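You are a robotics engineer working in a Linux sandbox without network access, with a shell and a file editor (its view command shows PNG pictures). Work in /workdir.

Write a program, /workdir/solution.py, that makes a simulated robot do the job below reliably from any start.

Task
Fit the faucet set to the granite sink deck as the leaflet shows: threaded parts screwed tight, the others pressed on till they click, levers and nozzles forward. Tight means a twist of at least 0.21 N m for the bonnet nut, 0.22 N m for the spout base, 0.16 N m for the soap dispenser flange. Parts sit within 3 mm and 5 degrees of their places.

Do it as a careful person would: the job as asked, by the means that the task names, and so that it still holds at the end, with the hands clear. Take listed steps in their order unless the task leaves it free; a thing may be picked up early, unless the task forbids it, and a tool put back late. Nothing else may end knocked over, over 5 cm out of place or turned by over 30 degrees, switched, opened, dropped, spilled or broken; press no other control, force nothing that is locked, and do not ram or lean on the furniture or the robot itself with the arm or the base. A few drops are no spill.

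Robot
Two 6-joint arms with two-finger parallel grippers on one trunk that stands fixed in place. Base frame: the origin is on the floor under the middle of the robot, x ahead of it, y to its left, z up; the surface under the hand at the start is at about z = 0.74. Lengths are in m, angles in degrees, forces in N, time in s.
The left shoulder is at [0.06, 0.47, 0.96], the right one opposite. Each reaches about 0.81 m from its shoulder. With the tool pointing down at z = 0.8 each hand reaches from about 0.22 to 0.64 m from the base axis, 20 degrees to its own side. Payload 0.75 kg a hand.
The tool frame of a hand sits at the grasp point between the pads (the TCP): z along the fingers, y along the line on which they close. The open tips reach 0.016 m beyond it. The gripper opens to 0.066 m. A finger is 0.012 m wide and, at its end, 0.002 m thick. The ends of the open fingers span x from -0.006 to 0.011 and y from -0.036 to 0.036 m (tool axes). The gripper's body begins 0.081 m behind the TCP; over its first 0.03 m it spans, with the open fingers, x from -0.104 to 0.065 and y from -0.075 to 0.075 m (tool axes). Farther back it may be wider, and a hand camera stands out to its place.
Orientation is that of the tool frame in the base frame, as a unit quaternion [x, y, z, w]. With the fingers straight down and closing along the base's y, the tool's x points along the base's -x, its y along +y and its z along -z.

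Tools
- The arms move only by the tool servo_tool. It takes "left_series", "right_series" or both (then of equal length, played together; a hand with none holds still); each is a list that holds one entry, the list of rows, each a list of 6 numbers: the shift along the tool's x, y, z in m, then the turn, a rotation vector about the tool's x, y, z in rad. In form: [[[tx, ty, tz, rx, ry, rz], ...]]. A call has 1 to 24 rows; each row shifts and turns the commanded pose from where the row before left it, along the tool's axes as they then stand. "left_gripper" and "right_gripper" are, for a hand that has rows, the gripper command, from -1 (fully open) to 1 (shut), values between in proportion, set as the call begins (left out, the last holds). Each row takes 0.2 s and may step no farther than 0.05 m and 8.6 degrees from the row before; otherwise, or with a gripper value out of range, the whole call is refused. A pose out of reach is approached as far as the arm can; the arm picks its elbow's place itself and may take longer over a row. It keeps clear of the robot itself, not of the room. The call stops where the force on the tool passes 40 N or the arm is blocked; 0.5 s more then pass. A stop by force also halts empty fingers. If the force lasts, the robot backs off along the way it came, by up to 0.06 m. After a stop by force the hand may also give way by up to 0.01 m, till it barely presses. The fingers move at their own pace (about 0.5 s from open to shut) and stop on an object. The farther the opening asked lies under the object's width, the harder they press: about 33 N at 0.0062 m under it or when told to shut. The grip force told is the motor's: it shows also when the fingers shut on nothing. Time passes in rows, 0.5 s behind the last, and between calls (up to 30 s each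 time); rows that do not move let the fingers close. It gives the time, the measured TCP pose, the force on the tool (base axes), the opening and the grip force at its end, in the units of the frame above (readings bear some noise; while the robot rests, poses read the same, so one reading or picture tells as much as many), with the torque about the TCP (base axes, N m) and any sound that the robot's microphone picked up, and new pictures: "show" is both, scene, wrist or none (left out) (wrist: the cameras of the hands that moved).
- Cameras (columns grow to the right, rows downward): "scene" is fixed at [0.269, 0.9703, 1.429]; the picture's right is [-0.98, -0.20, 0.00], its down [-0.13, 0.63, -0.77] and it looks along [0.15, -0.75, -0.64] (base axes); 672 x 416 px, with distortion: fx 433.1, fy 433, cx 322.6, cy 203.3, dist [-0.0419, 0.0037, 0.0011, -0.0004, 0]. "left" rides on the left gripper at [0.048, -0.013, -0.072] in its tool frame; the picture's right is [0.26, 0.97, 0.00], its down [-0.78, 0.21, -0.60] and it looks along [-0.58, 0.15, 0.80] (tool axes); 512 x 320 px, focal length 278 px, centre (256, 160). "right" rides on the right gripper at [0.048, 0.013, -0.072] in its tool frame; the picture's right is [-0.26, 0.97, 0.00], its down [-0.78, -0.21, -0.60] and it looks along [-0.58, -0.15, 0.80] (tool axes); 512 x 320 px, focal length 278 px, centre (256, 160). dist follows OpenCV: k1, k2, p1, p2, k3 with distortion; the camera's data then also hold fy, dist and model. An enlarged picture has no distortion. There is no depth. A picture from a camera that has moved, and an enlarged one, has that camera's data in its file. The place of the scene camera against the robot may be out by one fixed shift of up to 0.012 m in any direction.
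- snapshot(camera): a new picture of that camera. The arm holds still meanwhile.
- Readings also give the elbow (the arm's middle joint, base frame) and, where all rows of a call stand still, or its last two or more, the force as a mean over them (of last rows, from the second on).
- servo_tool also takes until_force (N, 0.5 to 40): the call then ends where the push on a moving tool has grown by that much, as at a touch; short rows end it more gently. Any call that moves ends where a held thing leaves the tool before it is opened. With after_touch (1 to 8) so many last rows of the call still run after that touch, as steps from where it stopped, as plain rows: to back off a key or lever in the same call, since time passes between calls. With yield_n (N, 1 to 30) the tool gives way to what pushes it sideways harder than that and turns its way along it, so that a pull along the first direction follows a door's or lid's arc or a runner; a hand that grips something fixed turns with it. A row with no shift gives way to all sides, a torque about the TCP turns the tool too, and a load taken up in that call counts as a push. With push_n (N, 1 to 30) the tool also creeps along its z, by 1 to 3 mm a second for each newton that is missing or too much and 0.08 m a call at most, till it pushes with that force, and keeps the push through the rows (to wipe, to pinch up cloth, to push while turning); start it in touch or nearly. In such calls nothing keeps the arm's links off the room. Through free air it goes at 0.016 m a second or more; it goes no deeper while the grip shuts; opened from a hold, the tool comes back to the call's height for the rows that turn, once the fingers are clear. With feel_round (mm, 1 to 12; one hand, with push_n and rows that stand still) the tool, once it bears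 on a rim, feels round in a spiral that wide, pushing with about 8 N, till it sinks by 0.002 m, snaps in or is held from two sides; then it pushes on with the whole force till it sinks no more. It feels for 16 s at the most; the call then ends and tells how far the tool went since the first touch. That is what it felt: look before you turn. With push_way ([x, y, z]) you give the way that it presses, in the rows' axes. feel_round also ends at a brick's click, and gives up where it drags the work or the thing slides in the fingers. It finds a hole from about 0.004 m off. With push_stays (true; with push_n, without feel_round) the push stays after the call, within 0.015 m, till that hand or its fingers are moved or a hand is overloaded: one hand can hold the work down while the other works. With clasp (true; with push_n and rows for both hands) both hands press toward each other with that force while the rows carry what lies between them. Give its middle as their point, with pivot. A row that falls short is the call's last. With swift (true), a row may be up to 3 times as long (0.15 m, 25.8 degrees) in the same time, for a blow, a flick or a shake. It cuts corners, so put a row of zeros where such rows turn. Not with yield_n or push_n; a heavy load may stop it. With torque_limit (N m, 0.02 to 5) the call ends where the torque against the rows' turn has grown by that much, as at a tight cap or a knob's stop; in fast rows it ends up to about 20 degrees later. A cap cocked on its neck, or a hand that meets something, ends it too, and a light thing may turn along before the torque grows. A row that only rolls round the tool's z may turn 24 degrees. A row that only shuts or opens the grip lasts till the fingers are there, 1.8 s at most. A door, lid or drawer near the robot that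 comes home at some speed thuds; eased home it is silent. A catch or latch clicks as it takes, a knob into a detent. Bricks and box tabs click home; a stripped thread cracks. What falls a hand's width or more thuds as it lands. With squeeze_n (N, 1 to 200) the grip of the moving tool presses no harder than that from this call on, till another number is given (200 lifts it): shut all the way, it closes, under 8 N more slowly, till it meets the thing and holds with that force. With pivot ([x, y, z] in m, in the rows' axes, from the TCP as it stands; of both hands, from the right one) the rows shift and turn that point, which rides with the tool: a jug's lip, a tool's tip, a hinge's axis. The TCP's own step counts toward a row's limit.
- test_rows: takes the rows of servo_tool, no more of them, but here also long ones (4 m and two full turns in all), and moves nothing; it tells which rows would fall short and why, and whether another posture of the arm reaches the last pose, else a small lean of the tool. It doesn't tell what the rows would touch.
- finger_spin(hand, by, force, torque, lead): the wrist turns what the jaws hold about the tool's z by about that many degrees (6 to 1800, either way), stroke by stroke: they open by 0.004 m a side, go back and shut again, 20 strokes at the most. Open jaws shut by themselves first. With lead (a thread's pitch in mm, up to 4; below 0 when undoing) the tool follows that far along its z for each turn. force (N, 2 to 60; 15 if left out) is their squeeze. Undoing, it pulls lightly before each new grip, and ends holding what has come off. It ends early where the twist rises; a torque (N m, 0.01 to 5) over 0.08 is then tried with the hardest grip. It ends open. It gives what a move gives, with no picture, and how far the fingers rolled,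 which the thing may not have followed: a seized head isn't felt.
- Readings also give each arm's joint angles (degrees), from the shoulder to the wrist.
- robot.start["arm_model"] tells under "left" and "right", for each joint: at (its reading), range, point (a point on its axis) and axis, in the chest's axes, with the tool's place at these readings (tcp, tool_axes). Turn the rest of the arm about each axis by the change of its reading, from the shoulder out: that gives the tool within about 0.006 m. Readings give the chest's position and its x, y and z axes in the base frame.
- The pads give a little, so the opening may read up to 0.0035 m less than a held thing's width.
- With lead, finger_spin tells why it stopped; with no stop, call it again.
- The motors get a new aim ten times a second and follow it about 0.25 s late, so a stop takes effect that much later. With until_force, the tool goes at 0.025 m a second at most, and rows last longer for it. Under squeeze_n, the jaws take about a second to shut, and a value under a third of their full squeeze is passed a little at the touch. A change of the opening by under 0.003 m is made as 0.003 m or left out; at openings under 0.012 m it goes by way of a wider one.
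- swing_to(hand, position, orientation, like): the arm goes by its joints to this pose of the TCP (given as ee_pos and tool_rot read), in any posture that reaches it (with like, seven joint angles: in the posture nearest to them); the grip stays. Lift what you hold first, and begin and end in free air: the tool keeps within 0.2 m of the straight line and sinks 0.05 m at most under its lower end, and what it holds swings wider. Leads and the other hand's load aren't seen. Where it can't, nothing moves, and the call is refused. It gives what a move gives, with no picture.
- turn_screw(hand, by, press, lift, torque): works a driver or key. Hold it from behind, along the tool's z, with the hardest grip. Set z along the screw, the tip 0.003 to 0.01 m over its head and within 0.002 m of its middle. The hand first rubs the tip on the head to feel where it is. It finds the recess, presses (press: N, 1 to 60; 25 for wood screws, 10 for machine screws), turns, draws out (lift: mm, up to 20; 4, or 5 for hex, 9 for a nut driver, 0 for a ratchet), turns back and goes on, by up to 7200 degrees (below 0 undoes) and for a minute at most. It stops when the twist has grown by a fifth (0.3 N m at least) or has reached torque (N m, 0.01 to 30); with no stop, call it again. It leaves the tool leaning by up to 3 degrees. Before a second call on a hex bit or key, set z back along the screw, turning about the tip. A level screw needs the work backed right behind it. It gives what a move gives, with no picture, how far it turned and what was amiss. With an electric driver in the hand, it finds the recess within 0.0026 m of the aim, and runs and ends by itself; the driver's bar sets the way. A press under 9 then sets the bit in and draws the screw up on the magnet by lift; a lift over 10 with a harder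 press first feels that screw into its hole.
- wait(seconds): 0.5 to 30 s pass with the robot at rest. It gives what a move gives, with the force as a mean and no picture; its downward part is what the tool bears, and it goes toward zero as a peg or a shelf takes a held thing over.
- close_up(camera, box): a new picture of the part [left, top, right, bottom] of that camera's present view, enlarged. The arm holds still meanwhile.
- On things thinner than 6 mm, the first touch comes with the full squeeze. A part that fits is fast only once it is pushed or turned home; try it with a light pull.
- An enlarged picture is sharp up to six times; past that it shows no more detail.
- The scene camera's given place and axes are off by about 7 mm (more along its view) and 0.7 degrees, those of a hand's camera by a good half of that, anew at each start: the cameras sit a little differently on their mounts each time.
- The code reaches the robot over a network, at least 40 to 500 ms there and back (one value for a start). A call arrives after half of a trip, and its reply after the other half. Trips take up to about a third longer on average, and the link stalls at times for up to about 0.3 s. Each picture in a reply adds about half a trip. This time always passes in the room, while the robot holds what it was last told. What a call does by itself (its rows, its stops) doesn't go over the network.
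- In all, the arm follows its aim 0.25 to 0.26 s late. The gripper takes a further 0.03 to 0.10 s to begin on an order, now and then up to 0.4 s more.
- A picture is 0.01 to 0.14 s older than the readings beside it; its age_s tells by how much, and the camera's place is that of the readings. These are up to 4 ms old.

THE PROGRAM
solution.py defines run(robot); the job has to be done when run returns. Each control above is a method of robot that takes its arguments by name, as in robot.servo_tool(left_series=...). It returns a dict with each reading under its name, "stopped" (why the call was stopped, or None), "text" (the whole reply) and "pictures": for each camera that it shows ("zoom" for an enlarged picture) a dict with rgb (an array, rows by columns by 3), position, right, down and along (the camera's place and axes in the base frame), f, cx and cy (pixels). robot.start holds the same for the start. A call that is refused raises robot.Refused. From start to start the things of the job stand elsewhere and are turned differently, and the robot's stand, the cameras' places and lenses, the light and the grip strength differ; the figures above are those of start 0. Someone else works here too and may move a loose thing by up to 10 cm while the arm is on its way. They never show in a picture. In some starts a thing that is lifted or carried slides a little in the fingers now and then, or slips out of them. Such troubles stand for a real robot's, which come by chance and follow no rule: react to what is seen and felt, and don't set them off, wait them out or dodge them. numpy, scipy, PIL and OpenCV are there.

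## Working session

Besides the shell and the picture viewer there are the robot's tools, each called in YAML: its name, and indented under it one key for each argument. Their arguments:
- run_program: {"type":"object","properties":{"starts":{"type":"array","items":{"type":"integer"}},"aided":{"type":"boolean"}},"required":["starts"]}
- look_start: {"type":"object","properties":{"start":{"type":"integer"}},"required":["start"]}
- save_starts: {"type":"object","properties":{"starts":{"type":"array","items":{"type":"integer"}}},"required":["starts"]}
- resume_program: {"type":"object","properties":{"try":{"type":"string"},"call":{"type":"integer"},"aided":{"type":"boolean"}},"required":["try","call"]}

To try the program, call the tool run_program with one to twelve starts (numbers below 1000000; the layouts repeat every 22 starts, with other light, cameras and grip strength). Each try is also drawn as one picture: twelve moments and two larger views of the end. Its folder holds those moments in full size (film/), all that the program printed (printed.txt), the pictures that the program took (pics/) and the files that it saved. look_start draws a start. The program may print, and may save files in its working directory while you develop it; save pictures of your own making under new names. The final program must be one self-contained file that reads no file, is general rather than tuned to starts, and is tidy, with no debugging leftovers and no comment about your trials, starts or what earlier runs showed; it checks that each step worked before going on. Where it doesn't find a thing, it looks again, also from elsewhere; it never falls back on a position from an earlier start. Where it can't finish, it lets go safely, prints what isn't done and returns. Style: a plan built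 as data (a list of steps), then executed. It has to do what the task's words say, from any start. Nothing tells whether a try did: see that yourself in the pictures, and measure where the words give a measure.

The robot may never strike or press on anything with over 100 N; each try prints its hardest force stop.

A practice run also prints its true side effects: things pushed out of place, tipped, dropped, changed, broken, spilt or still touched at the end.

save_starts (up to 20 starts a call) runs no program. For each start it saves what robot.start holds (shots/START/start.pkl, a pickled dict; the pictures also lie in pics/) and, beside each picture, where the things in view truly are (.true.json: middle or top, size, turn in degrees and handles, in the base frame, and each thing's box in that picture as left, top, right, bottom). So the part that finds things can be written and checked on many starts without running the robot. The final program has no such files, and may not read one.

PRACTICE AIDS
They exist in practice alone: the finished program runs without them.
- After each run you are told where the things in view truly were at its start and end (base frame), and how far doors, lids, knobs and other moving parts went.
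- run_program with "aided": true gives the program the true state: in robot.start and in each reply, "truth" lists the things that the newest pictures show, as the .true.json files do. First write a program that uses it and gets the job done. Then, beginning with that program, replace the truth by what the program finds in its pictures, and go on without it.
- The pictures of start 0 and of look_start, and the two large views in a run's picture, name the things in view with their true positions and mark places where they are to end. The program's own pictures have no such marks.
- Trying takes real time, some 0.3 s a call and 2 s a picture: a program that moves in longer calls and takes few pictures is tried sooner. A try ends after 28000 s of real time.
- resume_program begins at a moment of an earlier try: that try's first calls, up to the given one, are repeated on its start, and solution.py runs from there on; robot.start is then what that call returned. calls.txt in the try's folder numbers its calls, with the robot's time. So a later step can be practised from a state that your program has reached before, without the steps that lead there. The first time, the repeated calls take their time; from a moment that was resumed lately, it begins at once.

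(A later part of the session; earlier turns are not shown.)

```bash
cd /workdir; cat src/90_job.py src/85_deck.py src/50_grasp.py
```

```text
# ---------------------------------------------------------------- the job

ATTEMPTS = 6
HEIGHT_TOLERANCE = 3 * MM
TURN_TOLERANCE = 2.5 * DEG
LOCKED_TURN_TOLERANCE = 4.2 * DEG


class Job(Shifter):
    """Works through a plan, and starts a step over when it goes wrong."""

    def __init__(self, robot, plan):
        super().__init__(robot)
        self.troubles = (Failed, robot.Refused, ArithmeticError, LookupError, ValueError, cv2.error)
        self.to_do = list(plan)

    def part_for(self, step):
        things = [thing for thing in self.scene.of_kind(step.part) if thing.loose]
        if not things:
            raise Lost(f"the {step.part} can't be found")
        return min(things, key=lambda thing: np.linalg.norm((thing.pose - self.home(step))[:3, 3]))

    def mount(self, step, thing, latched=False):
        """Brings a part to its station, by as many moves as that takes, and fastens it; returns whether it got fast."""
        for _ in range(8):
            move = self.router.next_move(thing, shift(z=step.entry * step.ring * MM) @ self.home(step), step)
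            if self.aim_at(thing, move):
                self.grab(thing, move)
                if latched:
                    self.pull_off()
                self.lift()
                if move.final and step.ring:
                    return self.hook(step, shift(z=-step.entry * MM) @ move.pose)
                if move.final:
                    return self.fasten(step, self.insert(step, move.pose))
                self.set_down(move.pose)
                latched = False
        raise Failed(f"the {step.part} can't be brought to its station")

    def finish(self, step, thing, fast):
        """Checks a part on its station, and presses, turns or refits it until it sits right."""
        presses = 0
        for _ in range(14):
            height, turned = self.check(step, thing)
            if step.swivels and abs(turned) > TURN_TOLERANCE:
                self.straighten(step, thing)
            elif abs(turned) > LOCKED_TURN_TOLERANCE or not self.in_line(step, thing):
                fast = self.mount(step, thing, latched=step.clicks)
            elif fast and height < HEIGHT_TOLERANCE + presses * MM:
                return
            elif presses < 3:
                fast, presses = self.fasten_again(step, thing), presses + 1
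            else:
                break
        raise Failed(f"the {step.part} does not sit right")

    def fit(self, step):
        for _ in range(6):
            if not self.make_room(self.part_for(step), self.to_do):
                break
        thing = self.part_for(step)
        self.finish(step, thing, not self.in_line(step, thing) and self.mount(step, thing))
        thing.pose, thing.loose = self.seated(step, thing), False

    def free_hand(self):
        """Takes the hand away from the work, and leaves on the table what it holds."""
        arm = self.arm
        arm.push = 0
        if self.load and not self.load.loose:
            self.let_go()
        elif self.load:
            self.set_down(self.router.aside(arm, self.load, self.hold))
        else:
            arm.fingers(max(arm.gap, (1 - arm.grip) / 2 * GRIP_OPEN))
            arm.glide(self.standoff(arm.target), step=0.008)

    def carry_out(self):
        """Fits the parts one by one; those that it could not fit stay in to_do."""
        failures, surveyed = 0, False
        while self.to_do and failures < ATTEMPTS:
            step = self.to_do[0]
            try:
                if failures:
                    self.free_hand()
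                if not surveyed:
                    self.survey(self.to_do)
                surveyed = True
                self.fit(step)
                print(f"{step.part} fitted at the {step.station}")
                self.to_do, failures = self.to_do[1:], 0
            except self.troubles as trouble:
                print(f"{step.part}: {trouble}")
                failures, surveyed = failures + 1, False

    def withdraw(self):
        """Lets go of everything and parks the arm."""
        for action in [self.free_hand] * bool(self.to_do) + [self.park]:
            try:
                action()
            except self.troubles as trouble:
                print(trouble)


def run(robot):
    job = Job(robot, PLAN)
    job.carry_out()
    job.withdraw()
    print("Not done: " + ", ".join(step.part for step in job.to_do) if job.to_do else "All parts are fitted.")
# ---------------------------------------------------------------- making room behind the deck

HANDLES = ("air gap body", "cap", "cover", "soap stud", "holder")
AWKWARD = 5.0
ASTRAY = 40 * MM


def swung(deck, side, distance):
    """The deck's pose once the foot on one side has come forward by a distance, while the other has stayed."""
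    return about(deck @ shift(0, -side * DECK_FOOT), turn(2, side * np.sign(deck[0, 0]) * distance / (2 * DECK_FOOT))) @ deck


class Shifter(Fitter):
    """Slides the deck forward, end by end, when it keeps the hands from a part behind it, and back again later."""

    def __init__(self, robot):
        super().__init__(robot)
        self.deck_place, self.returns_left = None, 6

    def under(self, deck, things, margin):
        """The things that the deck would meet or cover at a pose."""
        return [thing for thing in things
                if (np.abs(apply(inverse(deck) @ thing.pose, thing.shape.sparse)) < [0.047 + margin, 0.244, 0.068]).all(1).any()]

    def fits(self, *decks):
        fixtures = self.scene.of_kind(*FIXTURES)
        return not any(self.under(deck, fixtures, 0.01) or abs(heading(inverse(self.deck_place) @ deck)) > 20 * DEG for deck in decks)

    def on_deck_at(self, deck):
        return [thing.moved(deck @ inverse(self.scene.deck.pose)) for thing in self.scene.on_deck()]

    def pull_for(self, thing):
        """The side to pull first, and the deck's pose then and in the end, to get at a part; None if that is not called for."""
        scene, grasps, deck = self.scene, self.router.grasps(thing), self.scene.deck.pose

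        def awkwardness(pose):
            relief = scene.relief(thing, things=scene.of_kind(*FIXTURES) + self.on_deck_at(pose))
            return min(grasps.rate(arm, thing.pose, relief, AWKWARD).min() for arm in self.arms)

        if thing.middle[0] < deck[0, 3] + 0.05 or awkwardness(deck) < AWKWARD:
            return None
        enough = min(awkwardness(shift(-0.25) @ deck) + 1, AWKWARD)
        pulls = itertools.combinations_with_replacement(np.arange(0, 0.121, 0.02), 2)
        for (short, long), side in itertools.product(sorted(pulls, key=lambda pull: sum(pull) + 0.6 * pull[1])[1:], (1, -1)):
            halfway = swung(deck, side, long)
            end = swung(halfway, -side, short)
            if self.fits(halfway, end) and awkwardness(end) < enough:
                return side, swung(halfway, side, 0.008), shift(-0.008) @ end
        return None

    def way_back(self):
        """The side to push and the deck's pose then, if it is astray and nothing lies behind it any more."""
        deck = self.scene.deck.pose
        behind = self.under(shift(0.08) @ self.deck_place, [thing for thing in self.scene.things if thing.is_part], 0.08)
        feet = np.array([[0, DECK_FOOT, 0], [0, -DECK_FOOT, 0]])
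        astray = (apply(self.deck_place, feet) - apply(deck, feet))[:, 0]
        side = 1 - 2 * astray.argmax()
        back = swung(deck, side, -astray.max())
        if astray.max() < ASTRAY or not self.returns_left or not self.fits(back) or any(thing.middle[0] > deck[0, 3] for thing in behind):
            return None
        self.returns_left -= 1
        return side, back, back

    def drag(self, side, pose):
        """Takes the deck by a thing on one side, and swings it to a pose."""
        scene, deck = self.scene, self.scene.deck.pose
        handles = [thing for thing in scene.on_deck() if thing.kind in HANDLES and side * (inverse(deck) @ thing.pose)[1, 3] > 0]
        move, handle = min(((self.router.drag(handle, pose @ inverse(deck)), handle) for handle in handles), key=MERIT)
        if move.cost >= HOPELESS:
            return False
        self.use(move.arm)
        self.follow_deck([self.look_at(handle, handle.pose @ move.grasp)], handle.middle)
        self.grab(handle, move)
        pivot, angle = scene.deck.pose @ shift(0, -side * DECK_FOOT), heading(inverse(deck) @ pose)
        motions = about(pivot, turn(2, np.linspace(0, angle, int(abs(angle) / (0.6 * DEG)) + 2)[1:]))
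        self.arm.play(self.arm.through(motions @ self.arm.target))
        lag = (self.arm.pose - self.arm.target)[:3, 3] * [1, 1, 0]
        scene.move_deck(shift(*lag) @ motions[-1])
        self.arm.glide(shift(*lag) @ self.arm.target)
        self.let_go()
        return True

    def make_room(self, thing, steps):
        """Shifts the deck as far as it is needed to get at a part, after clearing away the parts in front of it."""
        scene = self.scene
        if self.deck_place is None:
            self.deck_place = scene.deck.pose
        shifting = self.pull_for(thing) or self.way_back()
        if not shifting:
            return False
        side, halfway, end = shifting
        for _ in range(12):
            ahead = [other for other in scene.things if other.is_part and (other.middle - scene.deck.middle)[0] < 0]
            in_the_way = self.under(halfway, ahead, 0.018) + self.under(end, ahead, 0.018)
            if not in_the_way:
                break
            move = self.router.clear_away(in_the_way[0], [*self.on_deck_at(shift(-0.02) @ halfway), *self.on_deck_at(shift(-0.02) @ end)])
            if self.pick_up(in_the_way[0], move):
                self.set_down(move.pose)
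        if in_the_way or not self.drag(side, halfway):
            return False
        self.survey(steps)
        return True
# ---------------------------------------------------------------- grasps

SPINS = np.arange(0, 360, 5) * DEG
PITCHES = np.arange(-175, 181, 5) * DEG


@dataclass(frozen=True)
class Grip:
    """A round or hexagonal stretch of a part's axis that the fingers may close on (mm, degrees).

    Only a firm grip serves to fasten the part. A soft part is held with a light squeeze (N).
    """
    low: float
    high: float
    width: float
    opening: float = 0.0
    sides: int = 0
    cost: float = 0.0
    squeeze: float = 200.0
    depth: float = 9.0
    steepest: float = 62.0
    firm: bool = True

    @property
    def soft(self):
        return self.squeeze < 10

    @property
    def gap(self):
        return min((self.opening or self.width + 16) * MM, GRIP_OPEN)

    def poses(self):
        """Tool poses in the part's frame, by spin about the stretch and pitch from its top."""
        length, pitch = self.high - self.low, PITCHES
        pad_z = 16.5 - np.minimum(min(length / 2, self.depth), max(self.depth, 9) - 3 * np.sin(pitch) ** 2)
        pad_x = 3 + np.clip(2 * np.sin(2 * pitch), -1, 1) * max(0, 5 - length / 3)
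        corners = (16.5 - pad_z) * -np.cos(pitch) - (np.array([[-2], [8]]) - pad_x) * np.sin(pitch)
        middle = (self.low + self.high) / 2
        height = np.where(np.cos(pitch) > 0, np.maximum(middle, self.low - corners.min(0)), np.minimum(middle, self.high - corners.max(0)))
        return turn(2, SPINS)[:, None] @ shift(z=height * MM) @ hand_down(0, pitch) @ shift(-pad_x * MM, 0, -pad_z * MM)


GRIPS = {
    "gasket": [Grip(-2, 5, 52, 66, squeeze=2.5), Grip(0, 3, 52, 66, cost=1, squeeze=2.5)],
    "cartridge": [Grip(27, 36, 12.6, 30)],
    "spout base": [Grip(14, 34, 36)],
    "nut": [Grip(2.5, 15, 32, sides=6), Grip(2.5, 15, 36, 48, cost=2, firm=False)],
    "escutcheon": [Grip(10, 29, 45.5)],
    "lever": [Grip(14, 30, 27), Grip(20, 30, 27, cost=0.3)],
    "button": [Grip(10, 17, 22, 36)],
    "cap": [Grip(2.5, 15, 35.4), Grip(10, 16, 35.4, 45, cost=2, depth=3.5, firm=False)],
    "cover": [Grip(27, 51, 41)],
    "flange": [Grip(9, 22, 31)],
    "holder": [Grip(23, 40, 32), Grip(33, 40, 31, 41, cost=2, depth=3.5, firm=False)],
    "pump": [Grip(53.5, 61, 22, 32), Grip(63, 78, 7, 17, cost=0.3, depth=5), Grip(30, 50, 12, 22, cost=0.3),
             Grip(53.5, 61, 22, 31, cost=1.5, depth=3), Grip(30, 50, 12, 21, cost=1.5, depth=2.7)],
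    "pump head": [Grip(3, 20, 23), Grip(14, 21, 23, 33, cost=2, depth=3.5, firm=False)],
    "sprayer": [Grip(34, 58, 24), Grip(60, 80, 25.5, cost=0.1), Grip(88, 106, 26.8, cost=0.2),
                Grip(34, 58, 24, 31, cost=1.5), Grip(10, 28, 20, 28, cost=2, firm=False)],
    "spout": [Grip(low, low + 20, 20, 38, cost=low / 100, depth=12, steepest=82) for low in (52, 72, 92, 112)],
    "air gap body": [Grip(12, 32, 30)],
    "soap stud": [Grip(4, 15, 20)],
}
# The top faces that the fingertips can press on: inner and outer radius, and height (mm).
TOPS = {"gasket": (14, 26, 3), "lever": (4.5, 12, 32), "button": (0, 10, 18.5), "cap": (0, 16, 16), "cover": (0, 16, 57.5),
        "holder": (11.7, 15.4, 40), "pump head": (0, 10, 22)}
KEYED = ("lever", "pump head", "sprayer", "spout")

# How a part can rest on the table: the lean of its axis and its roll about it (degrees), and how unusual that is.
STANDING, UPSIDE_DOWN = (0, 0, 0), (180, 0, 1)
RESTS = {
    "gasket": [STANDING],
    "cartridge": [STANDING, (79.6, 0, 1)],
    "spout base": [STANDING, (105, 0, 1), UPSIDE_DOWN],
    "nut": [STANDING, (90, 0, 1), UPSIDE_DOWN],
    "escutcheon": [STANDING, (97, 0, 1), UPSIDE_DOWN],
    "lever": [STANDING, (93.5, 82.5, 1), (93.5, -82.5, 1), (174, 0, 1)],
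    "button": [STANDING, (45, 0, 1), UPSIDE_DOWN],
    "cap": [STANDING, (90, 0, 1), UPSIDE_DOWN],
    "cover": [STANDING, (90, 0, 0)],
    "flange": [STANDING, (107, 0, 1), UPSIDE_DOWN],
    "holder": [STANDING, (105, 0, 1), (56, 0, 1), UPSIDE_DOWN],
    "pump": [(81, 0, 0)],
    "pump head": [STANDING, (90, 81, 1), (90, -81, 1), UPSIDE_DOWN],
    "sprayer": [(89, 90, 0), (89, -90, 0)],
    "spout": [(91, 90, 1), (91, -90, 1)],
}


def family(kind):
    """The kind without its colour."""
    return kind.split(" ", 1)[1] if kind.startswith(("red ", "blue ", "hot ", "cold ")) else kind


class Grasps:
    """All the ways to hold one kind of part, as arrays by grip, spin and pitch."""

    def __init__(self, kind, shape, hand):
        self.hand, self.grips, self.keyed = hand, GRIPS[family(kind)], family(kind) in KEYED
        self.round = not self.keyed and not self.grips[0].sides
        self.poses = np.array([grip.poses() for grip in self.grips])
        self.rests = rest_poses(kind, shape)
        self.costs = np.zeros(self.poses.shape[:3])
        self.flimsy = np.reshape([0 if grip.firm else np.inf for grip in self.grips], (-1, 1, 1))
        for grip, poses, costs in zip(self.grips, self.poses, self.costs):
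            costs += grip.cost
            if kind == "spout":
                costs += np.where(np.abs(np.cos(SPINS)) < 0.6, (np.cos(SPINS) / 0.3) ** 2, np.inf)[:, None]
            if grip.sides:
                costs[np.abs(wrap(SPINS - math.pi / 2, 2 * math.pi / grip.sides)) > DEG] = np.inf
            points = np.vstack([hand.points(gap) - [0, 0, back] for gap in ((grip.width + 7) * MM, grip.gap) for back in (0, 15 * MM)])
            room = self.room(shape, 0, poses if self.keyed else poses[:1], points, np.tile(np.array([0.5, 0.5, 6])[hand.margins], 4))
            costs += np.where(room < 0, np.inf, 0)
            if self.keyed:
                room = self.room(shape, grip.width / 2 + 2.5, poses, hand.points(grip.width * MM), 0)
                costs += np.where(room < 1.5, np.inf, np.maximum(4 - room, 0) / 1.5)

    @staticmethod
    def room(shape, radius, poses, points, needed):
        """By how many mm points of the hand clear, at each pose, what a shape has outside a radius (mm) of its axis."""
        across = (np.indices(shape.solid.shape[:2]).T - 1) * shape.cell + shape.low[:2]
        solid = shape.solid & (np.linalg.norm(across, axis=-1).T >= radius * MM)[..., None]
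        room = ndimage.distance_transform_edt(~np.pad(solid, 14)) * shape.cell / MM
        cells = (np.clip(shape.cells(apply(row, points)) + 14, 0, np.array(room.shape) - 1) for row in poses)
        return np.array([(room[tuple(np.moveaxis(row, -1, 0))] - needed).min(-1) for row in cells])

    def rate(self, arm, pose, relief, budget=np.inf, any_spin=False):
        """Cost of each grasp for a part at this pose: infinite where the arm can't take and lift it within the budget."""
        costs = self.costs.min(1, keepdims=True) + 0 * self.poses[..., 0, 0] if any_spin else self.costs.copy()
        costs[-self.poses[..., :3, 2] @ pose[2, :3] < math.cos(self.grips[0].steepest * DEG)] = np.inf
        index = costs < budget
        costs[index] += posture_costs(arm, pose @ self.poses[index])
        for k, grip in enumerate(self.grips):
            for gap, dip in ((grip.gap, 3.5 * MM), (grip.width * MM, 0.5 * MM)):
                for index in np.array_split(np.argwhere((costs < budget)[k]), 6):
                    points = apply(pose @ self.poses[(k, *index.T)], self.hand.points(gap))
                    costs[(k, *index.T)] += relief.crowding(points, self.hand.margins, dip) / 2
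        return np.where(costs < budget, costs, np.inf)

    def shared(self, costs):
        """A round part may be turned in the hand at no cost, so any spin counts for all."""
        return costs if self.keyed else np.broadcast_to(costs.min(1, keepdims=True), costs.shape)


def posture_costs(arm, tools):
    """Infinite where the arm can't stand at the tool pose and just above it; else low for an easy posture."""
    q, above = arm.solve(tools), arm.solve(shift(z=0.05) @ tools)
    wrist = tools[..., :3, 3] - arm.hand * tools[..., :3, 2]
    fine = arm.comfortable(q) & arm.comfortable(above) & (wrist[..., 0] > 0.16) & (np.abs(q[..., 3] - above[..., 3]) < 40 * DEG)
    bend, kink = np.minimum(q[..., 2], above[..., 2]) - arm.crank, np.minimum(np.abs(q[..., 4]), np.abs(above[..., 4]))
    cost = (((tools[..., 2, 0] + 0.35) / 0.6) ** 2 + (tools[..., 2, 1] / 0.5) ** 2 + (22 * DEG / bend) ** 3 + (27 * DEG / kink) ** 3
            + (q[..., 1] / (67 * DEG)) ** 20 + (q[..., 3] / (100 * DEG)) ** 4 + (q[..., 5] / (140 * DEG)) ** 4)
    return np.where(fine, cost, np.inf)


def rest_poses(kind, shape):
    """The poses in which a part lies on the plane z = 0 with its middle over the origin, each with how unusual it is."""
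    poses = []
    for lean, roll, oddness in RESTS.get(family(kind), ()):
        pose = turn(1, lean * DEG) @ turn(2, roll * DEG)
        middle = apply(pose, shape.middle[None])[0]
        poses.append((shift(-middle[0], -middle[1], -apply(pose, shape.points)[:, 2].min()) @ pose, oddness))
    return poses
```

```bash
cd /workdir; cat src/60_route.py src/40_scene.py
```

```text
# ---------------------------------------------------------------- routes

DETOUR = 2.5
HOPELESS = 60
RING_TILT = 20 * DEG


@dataclass
class Move:
    """Take a part with this arm and grasp, and bring it to the pose."""
    cost: float
    arm: Arm
    grip: Grip
    grasp: np.ndarray
    pose: np.ndarray
    final: bool

    def __lt__(self, other):
        return self.cost < other.cost


def stroke_costs(costs, steps):
    """Cost of starting at each spin and turning clockwise by so many steps of spin."""
    return np.mean([np.roll(costs, k, 1) for k in range(steps + 1)], 0)


class Router:
    """Chooses the arm and grasp that get a part to its goal, if need be by way of a free spot on the table."""

    def __init__(self, scene, arms):
        self.scene, self.arms, self.known = scene, arms, {}

    def grasps(self, thing):
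        if thing.kind not in self.known:
            self.known[thing.kind] = Grasps(thing.kind, thing.shape, self.scene.hand)
        return self.known[thing.kind]

    def best(self, grasps, arm, taking, leaving, pose, final):
        """The cheapest move, given the costs of the grasps at both ends."""
        total = taking + grasps.shared(leaving)
        grip, spin, pitch = np.unravel_index(total.argmin(), total.shape)
        if not grasps.keyed:
            pose = pose @ turn(2, SPINS[leaving[grip, :, pitch].argmin()] - SPINS[spin])
        return Move(total.min(), arm, grasps.grips[grip], grasps.poses[grip, spin, pitch], pose, final)

    def spots(self, relief, radius):
        """Free places among the things on the table, the roomiest first."""
        area = ConvexHull(self.scene.area).equations
        grid = np.stack(np.meshgrid(np.arange(0.27, 0.6, 0.006), np.arange(-0.5, 0.5, 0.006)), -1).reshape(-1, 2)
        grid = grid[(grid @ area[:, :2].T + area[:, 2] < -radius).all(1)]
        room = cv2.distanceTransform((relief.maps[0] < relief.table).astype(np.uint8), cv2.DIST_L2, 5)[relief.cells(grid)] * relief.CELL
        spots = []
        for index in np.argsort(np.abs(grid[:, 1]) / 6 - np.minimum(room, radius + 0.04)):
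            if room[index] > radius and all(np.linalg.norm(grid[index] - spot) > 0.045 for spot in spots):
                spots.append(grid[index])
        return spots[:24]

    def onward(self, grasps, pose, relief, finishing, budget):
        """Cost of taking a part up again from this pose and getting it home."""
        upright = pose[2, 2] > 0.99 and grasps.round
        return min((grasps.rate(arm, pose, relief, budget - grasps.shared(costs), upright) + grasps.shared(costs)).min()
                   for arm, costs in finishing.items())

    @staticmethod
    def cheapest(moves, what):
        if min(moves).cost >= HOPELESS:
            raise Failed(f"there is no way to {what}")
        return min(moves)

    def next_move(self, thing, goal, step):
        for caution in (1.0, 0.33, 0.0):
            move = self.search(thing, goal, step, self.scene.relief(thing, caution))
            if move.cost < HOPELESS:
                break
        return self.cheapest([move], f"bring the {thing.kind}")

    def search(self, thing, goal, step, relief):
        grasps = self.grasps(thing)
        taking = {arm: grasps.rate(arm, thing.pose, relief) for arm in self.arms}
        fitting = {arm: grasps.rate(arm, goal, relief, any_spin=not grasps.keyed) + grasps.flimsy for arm in self.arms}
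        if step.twist:
            fitting = {arm: np.minimum(stroke_costs(costs, 12), stroke_costs(costs, 6) + 1.5) for arm, costs in fitting.items()}
        if step.ring:
            fitting = {arm: np.roll(costs, -round(RING_TILT / (5 * DEG)), 2) for arm, costs in fitting.items()}
        best = min(self.best(grasps, arm, taking[arm], fitting[arm], goal, True) for arm in self.arms)
        best.cost, finishing = min(best.cost, HOPELESS), dict(fitting)
        for angle in np.arange(-160, 181, 20) * DEG if thing.kind == "sprayer" else ():
            pose, detour = goal @ turn(2, angle), DETOUR + abs(angle)
            for arm in self.arms:
                leaving = grasps.rate(arm, pose, relief, best.cost - detour) + detour + grasps.flimsy
                finishing[arm] = np.minimum(finishing[arm], leaving)
                best = min(best, self.best(grasps, arm, taking[arm], leaving, pose, True))
        least = DETOUR + 1 + sum(min(costs.min() for costs in end.values()) for end in (taking, finishing))
        for pose, detour in self.stopovers(thing, relief):
            if best.cost <= least:
                break
            for arm in self.arms:
                budget = best.cost - detour - min(costs.min() for costs in finishing.values()) - grasps.shared(taking[arm])
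                leaving = grasps.rate(arm, shift(z=2.5 * MM) @ pose, relief, budget, grasps.round)
                move = self.best(grasps, arm, taking[arm], leaving + detour, pose, False)
                if move < best:
                    progress = angle_between(thing.pose[:3, 2], UP) - angle_between(pose[:3, 2], UP)
                    move.cost += min(self.onward(grasps, pose, relief, finishing, best.cost - move.cost), 30 - 5 * progress)
                    best = min(best, move)
        return best

    def next_turn(self, thing, goal):
        """The move that turns a part in its seat as far as it can towards its goal."""
        grasps, relief, moves = self.grasps(thing), self.scene.relief(thing), []
        angle = heading(inverse(thing.pose) @ goal)
        for arm in self.arms:
            worst = grasps.rate(arm, thing.pose, relief)
            for turned in np.linspace(0, angle, int(abs(angle) / (15 * DEG)) + 2)[1:]:
                pose = thing.pose @ turn(2, turned)
                worst = np.maximum(worst, grasps.rate(arm, pose, relief, np.where(np.isfinite(worst), np.inf, 0)))
                moves.append(self.best(grasps, arm, worst, 10 * abs(angle - turned), pose, True))
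        return self.cheapest(moves, f"turn the {thing.kind}")

    def regrasp(self, thing, threaded):
        """The move that takes hold of a part where it is."""
        grasps, relief, moves = self.grasps(thing), self.scene.relief(thing), []
        for arm in self.arms:
            costs = grasps.rate(arm, thing.pose, relief) + grasps.flimsy
            if threaded:
                costs += stroke_costs(grasps.rate(arm, thing.pose, relief, any_spin=True), 6)
            moves.append(self.best(grasps, arm, costs, np.zeros_like(costs), thing.pose, True))
        return self.cheapest(moves, f"take hold of the {thing.kind}")

    def push_on(self, thing):
        """The move that sets the fingertips on a part's top, as upright as can be."""
        inner, outer, height = TOPS[family(thing.kind)]
        grip, relief, moves = Grip(height, height, 0, inner + outer - 2), self.scene.relief(thing), []
        grasps = (turn(2, SPINS)[:, None] @ shift(z=height * MM) @ hand_down(0, PITCHES[np.abs(PITCHES) < 50 * DEG])).reshape(-1, 4, 4)
        grasps = grasps @ shift(-3 * MM, 0, -16.5 * MM)
        tools = thing.pose @ grasps
        shared = relief.crowding(apply(tools, self.scene.hand.points(grip.gap)), self.scene.hand.margins) + 30 * (1 + grasps[:, 2, 2])
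        for arm in self.arms:
            costs = shared + posture_costs(arm, tools)
            moves.append(Move(costs.min(), arm, grip, grasps[costs.argmin()], thing.pose, True))
        return self.cheapest(moves, f"press on the {thing.kind}")

    def drag(self, handle, motion):
        """The move that holds a thing on the deck while the deck makes a motion."""
        scene, grasps = self.scene, self.grasps(handle)
        after = [thing if thing.loose else thing.moved(motion) for thing in scene.things if thing is not handle]
        ends = (handle.pose, scene.relief(handle)), (motion @ handle.pose, scene.relief(things=after))
        costs = {arm: sum(grasps.rate(arm, *end) for end in ends) + grasps.flimsy for arm in self.arms}
        return min(self.best(grasps, arm, costs[arm], np.zeros_like(costs[arm]), motion @ handle.pose, True) for arm in self.arms)

    def clear_away(self, thing, coming):
        """The move that takes a part to a spot which stays free when other things come."""
        grasps, moves = self.grasps(thing), [Move(HOPELESS, *[None] * 5)]
        later = self.scene.relief(thing, things=self.scene.things + coming)
        taking = {arm: np.minimum(*[grasps.rate(arm, thing.pose, self.scene.relief(thing, caution)) + risk for caution, risk in ((1, 0), (0.33, 3))])
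                  for arm in self.arms}
        for (pose, detour), arm in itertools.product(self.stopovers(thing, later), self.arms):
            if min(moves).cost > DETOUR + 1 + taking[arm].min():
                leaving = grasps.rate(arm, shift(z=2.5 * MM) @ pose, later, min(moves).cost - detour - grasps.shared(taking[arm]), grasps.round)
                moves.append(self.best(grasps, arm, taking[arm], leaving + detour, pose, False))
        return self.cheapest(moves, f"clear the {thing.kind} away")

    def aside(self, arm, thing, hold):
        """A pose on the table at which an arm can leave the part that it holds, else the one where it took it."""
        relief, hand, options = self.scene.relief(thing), self.scene.hand, [(HOPELESS, thing.pose)]
        for pose, detour in self.stopovers(thing, relief):
            poses = pose @ turn(2, [0] if self.grasps(thing).keyed else SPINS[::3])
            tools = shift(z=2.5 * MM) @ poses @ inverse(hold)
            costs = detour + posture_costs(arm, tools) + relief.crowding(apply(tools, hand.points(arm.gap + 0.012)), hand.margins)
            options.append((costs.min(), poses[costs.argmin()]))
        return min(options, key=MERIT)[1]

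    def stopovers(self, thing, relief):
        """Poses in which a part can be left on the table and taken anew, with the cost of doing so."""
        grasps = self.grasps(thing)
        for spot in self.spots(relief, 0.02):
            for rest, oddness in grasps.rests:
                for yaw in SPINS[::6] if grasps.keyed or abs(rest[2, 2]) < 0.99 else [0] if grasps.round else SPINS[:12:3]:
                    pose = shift(*spot, self.scene.table) @ turn(2, yaw) @ rest
                    if not relief.touches(apply(pose, thing.shape.sparse), 2).any():
                        yield pose, DETOUR + 2 * oddness
# ---------------------------------------------------------------- what is where

FIXTURES = ("tray", "rails", "stand", "leaflet")
# The robot's own body fills the space up to this x and z.
BODY = (0.185, 0.835)


@dataclass(eq=False)
class Thing:
    kind: str
    shape: Shape
    pose: np.ndarray
    loose: bool = False

    @property
    def middle(self):
        return apply(self.pose, self.shape.middle[None])[0]

    @property
    def is_part(self):
        return self.loose and self.kind not in FIXTURES

    def moved(self, motion):
        return Thing(self.kind, self.shape, motion @ self.pose, self.loose)

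    def overlaps(self, other):
        """Whether much of one of the two lies in the same space as the other."""
        mine, theirs = (apply(thing.pose, thing.shape.sparse) for thing in (self, other))
        reach, share = (20 * MM, 0.1) if other.kind == "leaflet" else (6 * MM, 0.3)
        return (cKDTree(theirs).query(mine)[0] < reach).sum() > share * min(len(mine), len(theirs))


def box_points(*limits):
    """A coarse grid over the faces of a box."""
    grid = np.array(list(itertools.product(*[np.linspace(low, high, (high - low) // 17 + 2) for low, high in limits])))
    return grid[np.isclose(grid[..., None], limits).any((1, 2))]


class Hand:
    """Points on the gripper, each with the index of the margin that it has to keep from things."""

    def __init__(self):
        grid = np.stack(np.meshgrid(*[np.linspace(0, 1, 24)] * 3), -1).reshape(-1, 3)
        u, v, w = grid[((grid == 0) | (grid == 1)).any(1)].T[..., None]
        finger = np.vstack([sum(share * ((1 - u) * ((1 - v) * level[0] + v * level[1]) + u * ((1 - v) * level[2] + v * level[3]))
                                for share, level in ((1 - w, piece[:4]), (w, piece[4:]))) for piece in FINGER])
        tip = np.vstack([FINGER[0][:4], thinned(finger[finger[:, 2] > -8 * MM], 3.5 * MM)])
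        root = thinned(finger[finger[:, 2] <= -8 * MM], 8 * MM)
        boxes = [((-22, 22), (-76, 76), (-103, -71)), ((22, 44), (-16, 16), (-92, -78)), ((-118, -68), (-24, 24), (-142, -97)),
                 ((-68, -22), (-20, 20), (-135, -108)), ((-42, 22), (-34, 34), (-230, -103))]
        cube = np.array(list(itertools.product((-8, 0, 8), repeat=3))) @ [[0.26, 0.97, 0], [-0.78, 0.21, -0.6], [-0.58, 0.15, 0.8]]
        self.finger = np.vstack([tip, root])
        self.body = np.vstack([box_points(*box) for box in boxes] + [(cube + [53.5, -14.5, -80]) * [1, side, 1] for side in (1, -1)]) * MM
        self.margins = np.r_[np.tile(np.repeat([0, 1], [len(tip), len(root)]), 2), np.full(len(self.body), 2)]

    def points(self, gap):
        finger = self.finger + [0, gap / 2, 0]
        return np.vstack([finger, finger * [1, -1, 1], self.body])


class Relief:
    """Height maps of the things on the table, grown by several margins."""

    CELL, CORNER, SIZE = 1.5 * MM, np.array([0.1, -0.85]), (620, 1160)

    def __init__(self, table, things, caution):
        self.table, self.margins = table, np.maximum(np.array([1.5, 4.5, 9, 18]) * caution, 1.5 * (caution > 0)) * MM
        heights = np.zeros(self.SIZE, np.float32)
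        heights[:round((BODY[0] - self.CORNER[0]) / self.CELL)] = BODY[1]
        for thing in things:
            points = apply(thing.pose, thing.shape.surface)
            np.maximum.at(heights, self.cells(points), points[:, 2] - 3 * MM * (thing.kind in FIXTURES))
        heights = cv2.morphologyEx(heights, cv2.MORPH_CLOSE, np.ones((5, 5)))
        self.maps = np.array([margin + cv2.dilate(heights, cv2.getStructuringElement(
            cv2.MORPH_ELLIPSE, (2 * round(margin / self.CELL) + 1,) * 2)) for margin in self.margins])

    def cells(self, points):
        cells = np.clip(((points[..., :2] - self.CORNER) / self.CELL).astype(int), 0, np.array(self.SIZE) - 1)
        return cells[..., 0], cells[..., 1]

    def touches(self, points, margins):
        """Which points come closer to a thing than their margins."""
        return points[..., 2] < self.maps[(margins, *self.cells(points))]

    def crowding(self, points, margins, dip=0.5 * MM):
        """For each set of points: infinite if it hits something, else growing as it comes near things.

        The fingertips may be aimed into the table by the dip, since the arm gives way.
        """
        lowest = (points[..., 2] - self.margins[margins] - dip * (margins > 0)).min(-1) + self.margins[0] - self.table
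        cost = 0.1 * np.sqrt(self.touches(points, margins + 1).sum(-1)) + np.maximum(1 - lowest / (2 * MM), 0)
        return np.where(self.touches(points, margins).any(-1) | (lowest < -dip), np.inf, cost)


class Scene:
    """The things on the table, those that are lost from sight, its height, and points that span an area that is sure to be table."""

    def __init__(self):
        self.shapes, self.hand = build_shapes(), Hand()
        self.things, self.unseen, self.table, self.area = [], [], TABLE, None

    def add(self, kind, pose, loose=False):
        self.things.append(Thing(kind, self.shapes[kind], pose, loose))
        return self.things[-1]

    def of_kind(self, *kinds):
        return [thing for thing in self.things if thing.kind in kinds]

    @property
    def deck(self):
        return self.of_kind("deck")[0]

    def on_deck(self):
        return [thing for thing in self.things if not thing.loose]

    def move_deck(self, motion):
        for thing in self.on_deck():
            thing.pose = motion @ thing.pose

    def assembly(self):
        return Group([(thing.shape, thing.pose) for thing in self.on_deck()])

    def relief(self, without=None, caution=1.0, things=None):
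        bottom = apply(without.pose, without.shape.surface)[:, 2].min() if without else self.table
        things = [thing for thing in things or self.things + self.unseen if thing is not without]
        return Relief(np.clip(bottom, self.table - 1.5 * MM, self.table), things, caution)

    def around(self, point, *without):
        """(shape, pose) of the things that may hide a point."""
        return [(thing.shape, thing.pose) for thing in self.things
                if thing not in without and np.linalg.norm(thing.middle - point) < thing.shape.radius + 0.12]
```

```bash
cd /workdir; cat src/15_shapes.py; cat dev/full.py
```

```text
# ---------------------------------------------------------------- shape models

def lathe(*profile, sides=48, pose=np.eye(4)):
    """Rings of a body of revolution (a prism, with few sides) and the finish between each two of them.

    The profile lists (radius, height) in mm, outward from the bottom and then up. A word among
    them names the finish from there on.
    """
    corners, finishes, finish = [], [], None
    for item in profile:
        if isinstance(item, str):
            finish = item
        else:
            corners.append(item)
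            finishes.append(finish)
    radius, height = np.array(corners, float).T[..., None] * MM
    angles = (np.arange(sides) + 0.5) * 2 * math.pi / sides
    radius = radius / (math.cos(math.pi / sides) if sides < 8 else 1)
    return apply(pose, np.stack([radius * np.cos(angles), radius * np.sin(angles), height + 0 * angles], -1)), finishes[1:]


def block(finish, x, y, z):
    """A box between the given limits (mm)."""
    stretch = np.diag([(x[1] - x[0]) / 2, (y[1] - y[0]) / 2, 1, 1])
    return lathe(finish, (0, z[0]), (1, z[0]), (1, z[1]), (0, z[1]), sides=4,
                 pose=shift(np.mean(x) * MM, np.mean(y) * MM) @ stretch)


def tube(finish, radius, path):
    """A round tube along a path of (x, z) in mm."""
    path = np.array(path, float)
    along = np.gradient(path, axis=0)
    frames = shift(path[:, 0] * MM, 0, path[:, 1] * MM) @ turn(1, np.arctan2(along[:, 0], along[:, 1]))
    rings = apply(frames, lathe(finish, (radius, 0))[0][0])
    ends = np.broadcast_to(frames[[0, -1], None, :3, 3], rings[:2].shape)
    return np.concatenate([ends[:1], rings, ends[1:]]), [finish] * (len(path) + 1)


def sideways(height, rise=0.0):
    """Pose for a branch that leaves the axis forward at a height (mm), rising by so many degrees."""
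    return shift(z=height * MM) @ turn(1, (90 - rise) * DEG)


class Shape:
    """Edges, surface and volume of a thing made of several solids."""

    def __init__(self, *solids):
        corners = np.vstack([rings.reshape(-1, 3) for rings, _ in solids])
        self.low, self.high = corners.min(0), corners.max(0)
        self.middle, self.radius = (self.low + self.high) / 2, np.linalg.norm(self.high - self.low) / 2
        self.cell = max(0.8 * MM, self.radius / 110)
        self.spacing = 1.6 * self.cell
        edges, faces = [], []
        for rings, finishes in solids:
            after, finishes = np.roll(rings, -1, 1), np.array(finishes)
            normals = unit(np.cross(after[1:] - rings[:-1], rings[1:] - after[:-1]))
            painted = finishes[1:] != finishes[:-1]
            for k in range(len(finishes)):
                edges.append(self.sample_edges(rings[k], rings[k + 1], normals[k], np.roll(normals[k], 1, 0), False))
                faces.append(self.sample_faces(rings[k:k + 2], after[k:k + 2], normals[k], finishes[k]))
                if k:
                    edges.append(self.sample_edges(rings[k], after[k], normals[k - 1], normals[k], painted[k - 1]))
        self.points, self.tangents, self.sides, self.sharp = map(np.concatenate, zip(*edges))
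        surface, normals, finishes = map(np.concatenate, zip(*faces))
        cells = self.cells(surface)
        self.solid = np.zeros(cells.max(0) + 2, bool)
        self.solid[tuple(cells.T)] = True
        self.solid = ndimage.binary_fill_holes(self.solid)
        kept = np.unique(cells // 2, axis=0, return_index=True)[1]
        self.surface, self.normals, self.finishes = surface[kept], normals[kept], finishes[kept]
        self.sparse = thinned(self.surface, 6 * MM)

    def sample_edges(self, starts, ends, one_side, other_side, painted):
        """Points along mesh edges, their directions, the normals on both sides, and which are always drawn."""
        steps = np.linalg.norm(ends - starts, axis=1) / self.spacing
        joined = np.allclose(starts[1:], ends[:-1])
        counts = np.diff(np.rint(np.cumsum(steps)), prepend=0) if joined else np.ceil(steps - 0.3)
        edge = np.repeat(np.arange(len(starts)), counts.astype(int))
        share = (np.arange(len(edge)) - np.searchsorted(edge, edge) + 0.5) / counts[edge]
        sharp = painted | ((one_side * other_side).sum(1) < math.cos(22 * DEG))
        return (starts[edge] + share[:, None] * (ends - starts)[edge], unit(ends - starts)[edge],
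                np.stack([one_side, other_side], 1)[edge], sharp[edge])

    def sample_faces(self, firsts, seconds, normals, finish):
        def shares(lengths):
            return np.linspace(0, 1, int(np.linalg.norm(lengths, axis=-1).max() / self.cell * 1.2) + 2)[:, None, None, None]

        rims = firsts + shares(seconds - firsts) * (seconds - firsts)
        points = rims[:, 0] + shares(rims[:, 1] - rims[:, 0]) * (rims[:, 1] - rims[:, 0])
        return points.reshape(-1, 3), np.broadcast_to(normals, points.shape).reshape(-1, 3), np.full(points.size // 3, finish)

    def cells(self, points):
        return np.floor((points - self.low) / self.cell + 1.5).astype(int)

    def hides(self, points, eye):
        """Which of the points lie behind or in this shape, as seen from the eye (all in its own frame)."""
        ways = eye - points + 1e-9
        limits = np.sort((np.array([self.low, self.high])[:, None] - points) / ways, 0)
        enter, leave = np.maximum(limits[0].max(1), 0), np.minimum(limits[1].min(1), 1)
        hidden = enter < leave
        shares = np.linspace(enter[hidden], leave[hidden], 40)[..., None]
        cells = self.cells(points[hidden] + shares * ways[hidden])
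        hidden[hidden] = self.solid[cells[..., 0], cells[..., 1], cells[..., 2]].any(0)
        return hidden

    def outline(self, eye):
        """Indices of the edge points that are seen as edges from the eye."""
        facing = (self.sides @ unit(eye - self.points)[..., None])[..., 0] > 0
        drawn = np.flatnonzero(np.where(self.sharp, facing.any(1), facing[:, 0] != facing[:, 1]))
        return drawn[~self.hides(self.points[drawn] + 1.6 * self.cell * unit(self.sides[drawn].sum(1)), eye)]


class Group:
    """Several (shape, pose) that are matched to pictures as one."""

    def __init__(self, members):
        self.members = members
        self.points = np.vstack([apply(pose, shape.points) for shape, pose in members])
        self.tangents = np.vstack([shape.tangents @ pose[:3, :3].T for shape, pose in members])
        self.firsts = np.cumsum([0] + [len(shape.points) for shape, _ in members])
        self.middle = (self.points.min(0) + self.points.max(0)) / 2

    def outline(self, eye):
        eyes = [apply(inverse(pose), eye[None])[0] for _, pose in self.members]
        drawn = np.concatenate([first + shape.outline(local) for first, (shape, _), local in zip(self.firsts, self.members, eyes)])
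        for first, last, (shape, pose), local in zip(self.firsts, self.firsts[1:], self.members, eyes):
            points = self.points[drawn] + 3 * shape.cell * unit(eye - self.points[drawn])
            drawn = drawn[((drawn >= first) & (drawn < last)) | ~shape.hides(apply(inverse(pose), points), local)]
        return drawn


DECK_HEIGHT = 68 * MM
DECK_FOOT = 160 * MM
# Where the fittings stand along the deck, and where the tray and the stand hold their parts (mm).
STATIONS = {"air gap body": -200, "hot valve": -120, "spout stud": -40, "cold valve": 40, "sprayer hole": 120, "soap stud": 200}
SLOTS = {"gasket": ("tray", 84.5, 0, 45), "button": ("tray", 23.5, 28, 29.5), "cartridge": ("tray", 32.5, 28, 28.3), "spout": ("stand", 85, 0, 7)}


def cartridge(colour):
    return Shape(lathe(colour, (0, 0), (6.8, 0), (8, 2), (8, 21), "brass", (11.5, 21), (11.5, 24), (6.3, 24), colour,
                       (6.3, 34.3), (5.2, 36), (4, 36), "brass", (4, 54.6), (2.9, 56), (0, 56)))


def lever(colour):
    return Shape(lathe("chrome", (0, 18), (4.5, 18), (4.5, 0), (15, 0), (15, 4.6), (14, 7.9), colour, (13.9, 12.3), "chrome",
                       (13.5, 30.2), (12, 32), (4.5, 32), (4.5, 23), (0, 23)),
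                 lathe("chrome", (0, 10), (6, 10), (6, 16), (4.6, 22), "white", (6.4, 58), (2.2, 65), (0, 65), pose=sideways(21)))


def button(colour):
    return Shape(lathe(colour, (0, 0), (3, 0), (4, 1.5), (4, 8), (11, 8), (11, 16.2), (9.8, 17.6), (0, 19)))


def stud(radius, height, ring=None):
    foot = [ring, (0, 0), (15.8, 0), (15.8, 1), (radius, 1), "brass"] if ring else ["brass", (0, 0), (radius, 0)]
    return Shape(lathe(*foot, (radius, height - 1.6), (radius - 0.9, height), (radius - 3, height), (radius - 3, 2), (0, 2)))


def build_shapes():
    """All shapes stand on z = 0 with levers and nozzles along +x; the deck has its top at z = 0."""
    bend = [(55 - 55 * math.cos(angle), 136 + 55 * math.sin(angle)) for angle in np.linspace(0, math.pi, 19)]
    grooves = [item for z in (13, 18, 23) for item in ((20.5, z), "groove", (20.5, z + 2), "chrome")]
    return {
        "deck": Shape(block("stone", (-45, 45), (-240, 240), (-30, 0)), block("stone", (-55, 55), (-178, -142), (-68, -30)),
                      block("stone", (-55, 55), (142, 178), (-68, -30))),
        "air gap body": Shape(lathe("white", (0, 0), (15, 0), (15, 32), (13.8, 34), (11.8, 34), (11.8, 20), (5.1, 20),
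                                    (5.1, 32), (3.4, 32), (3.4, 20), (0, 20))),
        "hot valve": stud(12, 22, "red"), "cold valve": stud(12, 22, "blue"), "spout stud": stud(13, 25), "soap stud": stud(10, 15),
        "sprayer hole": Shape(lathe("stone", (17, 0), (15, 0), (15, -30), (17, -30))),
        "tray": Shape(block("wood", (-124, 124), (-48, 48), (0, 38))),
        "rails": Shape(*[block("wood", (x - 31, x + 31), (y - 2, y + 2), (38, 45)) for x in (-84.5, 84.5) for y in (-13, 13)]),
        "stand": Shape(block("wood", (-124, 124), (-43.5, 43.5), (0, 38))),
        "leaflet": Shape(block("white", (0, 300), (-225, 225), (-6, 0))),
        "gasket": Shape(lathe("black", (20, 0), (26, 0), (26, 3), (14, 3), (14, 0), (20, 0))),
        "red cartridge": cartridge("red"), "blue cartridge": cartridge("blue"),
        "hot lever": lever("red"), "cold lever": lever("blue"), "red button": button("red"), "blue button": button("blue"),
        "spout base": Shape(lathe("chrome", (13.5, 12), (13.5, 0), (26, 0), (26, 3.6), (20, 9), (18, 11.5), (18, 33.7), (15.1, 40),
                                  (11.6, 40), (10, 37.5), (10, 26), (13.5, 26), (13.5, 12))),
        "nut": Shape(lathe("brass", (12, 0), (16, 0), (16, 14.5), (14.5, 16), (9, 16), sides=6),
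                     lathe("brass", (12, 16), (7, 16), (7, 12), (13, 12), (13, 0), (14, 0))),
        "escutcheon": Shape(lathe("chrome", (20, 15), (20, 0), (25.8, 0), (25.8, 2.6), (23.1, 6), (22.5, 29), (18, 35.8), (7, 36),
                                  (7, 32.4), (20, 28), (20, 15))),
        "cap": Shape(lathe("white", (0, 12), (15.7, 12), (15.7, 0), (17.7, 0), (17.7, 14.8), (16.7, 16), (0, 16))),
        "cover": Shape(lathe("chrome", (0, 50), (18.5, 50), (18.5, 0), (20.5, 0), *grooves, (20.5, 51), (19.8, 53.4), (18.2, 55.2),
                             (16, 56.4), (9, 57.7), (0, 58))),
        "flange": Shape(lathe("chrome", (10.5, 8), (10.5, 0), (21, 0), (21, 2.8), (16.3, 7.4), (15, 21.8), (12.9, 24), (7.7, 24),
                              (6.7, 22), (6.7, 16), (10.5, 16), (10.5, 8))),
        "holder": Shape(lathe("black", (10.5, 20), (10.5, 0), (12, 0), (14, 2.5), (14, 14), (21.7, 14), (21.7, 17), (17, 21), (15.4, 40),
                              (11.7, 40), (10.7, 38), (10.5, 20))),
        "pump": Shape(lathe("white", (0, 0), (2.6, 0), (2.6, 16), (6, 22), (6, 52), (11, 52), (11, 61), (3.5, 61), (3.5, 77),
                            (2.6, 78), (0, 78))),
        "pump head": Shape(lathe("chrome", (0, 12), (4, 12), (4, 0), (11.5, 0), (11.5, 20), (9.8, 21.7), (0, 22.5)),
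                           tube("chrome", 3.4, [(9, 17), (40, 18.6), (43.5, 18.8), (46, 17.8), (53.5, 13.5)])),
        "sprayer": Shape(lathe("black", (0, 0), (8, 0), (10, 3), (10, 30), "chrome", (13, 30), (12.2, 50), (13.3, 76), (13.4, 109),
                               (11, 110), (0, 111)),
                         lathe("chrome", (0, 0), (9, 0), (15.1, 29.5), (13.2, 29.5), "black", (13.2, 30.5), (0, 30.5),
                               pose=sideways(97, -7)),
                         block("black", (-18, -10), (-5.5, 5.5), (61, 106))),
        "spout": Shape(lathe("brass", (0, 0), (7.5, 0), (9, 2.5), (9, 30.5), "chrome", (13.4, 30.5), (13.4, 39.5), (10, 44.5), (0, 44.5)),
                       tube("chrome", 10, [(0, 42), (0, 127), *bend, (110, 127), (110, 123)]),
                       lathe("chrome", (0, 108.2), (11.4, 108.2), (11.4, 125.5), (0, 125.5), pose=shift(x=110 * MM))),
    }
"""whole job with logging"""
from harness import *
import traceback,resource
def note(*a):
    say(*a);print(*a,file=H.steps,flush=True)
def now(): return f'#{H.base+H.robot.n}'
class J(Job):
    def find_all(s,views,steps,points=None):
        t=time.process_time();H.quiet=True;r=super().find_all(views,steps,points);H.quiet=False
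        note('FIND',now(),len(views),'missing',r,round(time.process_time()-t),'s');s.V=views
        if points is not None: pickle.dump(([a.errors for a in s.arms],points,s.arm.reply.get('truth')),open('cal.pkl','wb'))
        return r
    stored=False
    def survey(s,steps):
        if s.stored: s.stored=False;return
        old=[(t.kind,t.middle) for t in s.scene.things];super().survey(steps)
        if not old: save_scene(s)
        for th in s.scene.things:
            d=[np.linalg.norm(m-th.middle) for k,m in old if k==th.kind]
            if old and (not d or min(d)>.004):
                note('  MOVED',th.kind,fmt(th.middle,n=0),'by',round(min(d or [9])*1e3),'lean',round(angle_between(th.pose[:3,2],UP)/DEG))
                o=s.scene.around(th.middle,th);b=best_views(s.V,apply(th.pose,th.shape.points),o,1)
                if b: tile(overlay(th.shape,th.pose,b[0],size=160,others=o,text=f'{now()} found {th.kind}'))
    def fit(s,step):
        i=PLAN.index(step);snap(s,f'{i}_{H.base+H.robot.n}');note(f'STEP {i} {step.part} {now()} t{s.arm.reply["time_s"]:.0f}')
        try: super().fit(step)
        except Exception as e:
            note('  TROUBLE',now(),repr(e),'<',' '.join(f.name for f in traceback.extract_tb(e.__traceback__)[1:]))
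            try: scene_zoom(s.arm.pose[:3,3],.12,'trouble');wide(s.arm.view(),'trouble')
            except Exception as e2: say('nopic',e2)
            raise
    def free_hand(s):
        try: super().free_hand()
        except Exception as e: note('  FREE TROUBLE',now(),repr(e),'<',' '.join(f.name for f in traceback.extract_tb(e.__traceback__)[1:]));raise
    def grab(s,thing,move):
        T=thing.pose@move.grasp
        note(f'  grab {now()} {move.arm.name[0]} cost {move.cost:.0f} grip {thing.kind} {move.grip.low}/{move.grip.depth} tilt {math.degrees(math.acos(-T[2,2])):.0f} at {fmt(thing.middle,n=0)}'+('' if move.final else f' > {fmt(move.pose[:2,3],n=0)}'))
        super().grab(thing,move)
    def enter(s,step,seat):
        n=H.robot.n;r=super().enter(step,seat);note(f'  enter {now()} calls {H.robot.n-n}','MISS' if r is None else fmt((r-seat)[:2,3]));return r
    def let_go(s):
        if s.load.kind=='gasket':
            P=s.arm.pose@s.hold;note(f'  drop {now()} lean {angle_between(P[:3,2],UP)/DEG:.1f} at',fmt((P-s.home(PLAN[0]))[:3,3]),'gap',s.arm.gap)
        super().let_go()
    def measure_hold(s):
        super().measure_hold()
        if s.load.kind=='gasket':
            P=s.arm.pose@s.hold;say(f'   ring lean {angle_between(P[:3,2],UP)/DEG:.1f} at',fmt((P-s.home(PLAN[0]))[:3,3]),'hold',fmt(s.hold[:3,3]),'gap',s.arm.gap,s.arm.reply[s.arm.name+'_grip_force'])
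    def face(s,goal):
        r=super().face(goal)
        if abs(heading(r))>0: note(f'  face {now()} {heading(r)/DEG:.1f}')
        return r
    def drag(s,side,pose):
        d=s.scene.deck.pose;r=super().drag(side,pose);note(f'  DRAG {now()} {side} {fmt((pose-d)[:2,3])} {heading(inverse(d)@pose)/DEG:.1f} {r}');return r
    def screw(s,step,seat):
        n=H.robot.n;r=super().screw(step,seat);note(f'  screw {now()} calls {H.robot.n-n} twist {r:.2f}');return r
    def fasten(s,step,seat):
        r=super().fasten(step,seat)
        if not r: note('  NOT FAST',now())
        return r
    def fasten_again(s,step,thing):
        c=sum(a.clicks for a in s.arms);r=super().fasten_again(step,thing);note('  again',now(),r,'clicks',sum(a.clicks for a in s.arms)-c);return r
    def check(s,step,thing):
        r=super().check(step,thing);P=thing.middle
        T=sorted([t for t in s.arm.reply.get('truth') or [] if family(step.part).split()[-1] in t['name'] and 'deck' not in t['name']],key=lambda t:np.linalg.norm(P-t['centre']))[:1]
        note(f'  check {now()} h {r[0]*1e3:.1f} turn {r[1]/DEG:.1f} lean {angle_between(thing.pose[:3,2],UP)/DEG:.0f}',*[f"| true foot {t['foot_top_z'][0]*1e3-808-step.seat:.0f} tilt {t['tilt']}" for t in T]);return r
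def begin(robot):
    H.steps=open('steps.txt','w');return start(robot)
def whole(w):
    names(w)
    try: w.carry_out();w.withdraw();note('LEFT',[s.part for s in w.to_do],now(),'t',round(w.arm.reply['time_s']),'cpu',round(time.process_time()),'real',round(time.time()-H.t0),'MB',resource.getrusage(0).ru_maxrss>>10)
    except Exception: note('CRASH',traceback.format_exc()[-330:])
    finally: flush()
def which(robot):
    for n in range(22):
        try:
            if np.allclose(pickle.load(open(f'/workdir/shots/{n}/start.pkl','rb'))['left_ee_pos'],robot.start['left_ee_pos'],atol=2e-4): return n
        except FileNotFoundError: pass
def quick(robot,cls,plan=PLAN):
    """a job that starts from the stored survey of this start"""
    n=which(robot);d=sorted(glob.glob(f'/workdir/runs/03[12]_start{n}'))[-1];w=cls(begin(robot),plan);w.number=n;w.stored=True;names(w)
    for a,e in zip(w.arms,pickle.load(open(d+'/cal.pkl','rb'))[0]):
        w.scene.table=TABLE+HEADROOM-.02;w.arm=a;w.park()
    for a,e in zip(w.arms,pickle.load(open(d+'/cal.pkl','rb'))[0]):
        a.errors=e;a.sample.locate();a.swing(a.q)
    w.scene.table,T=pickle.load(open(d+'/things.pkl','rb'))
    for k,p,l in T: w.scene.add(k,p,l)
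    if not w.scene.of_kind('rails'): w.scene.add('rails',w.scene.of_kind('tray')[0].pose,True)
    w.scene.area=np.vstack([apply(t.pose,t.shape.sparse)[:,:2] for t in w.scene.things if t.kind!='sprayer'])
    return w
```

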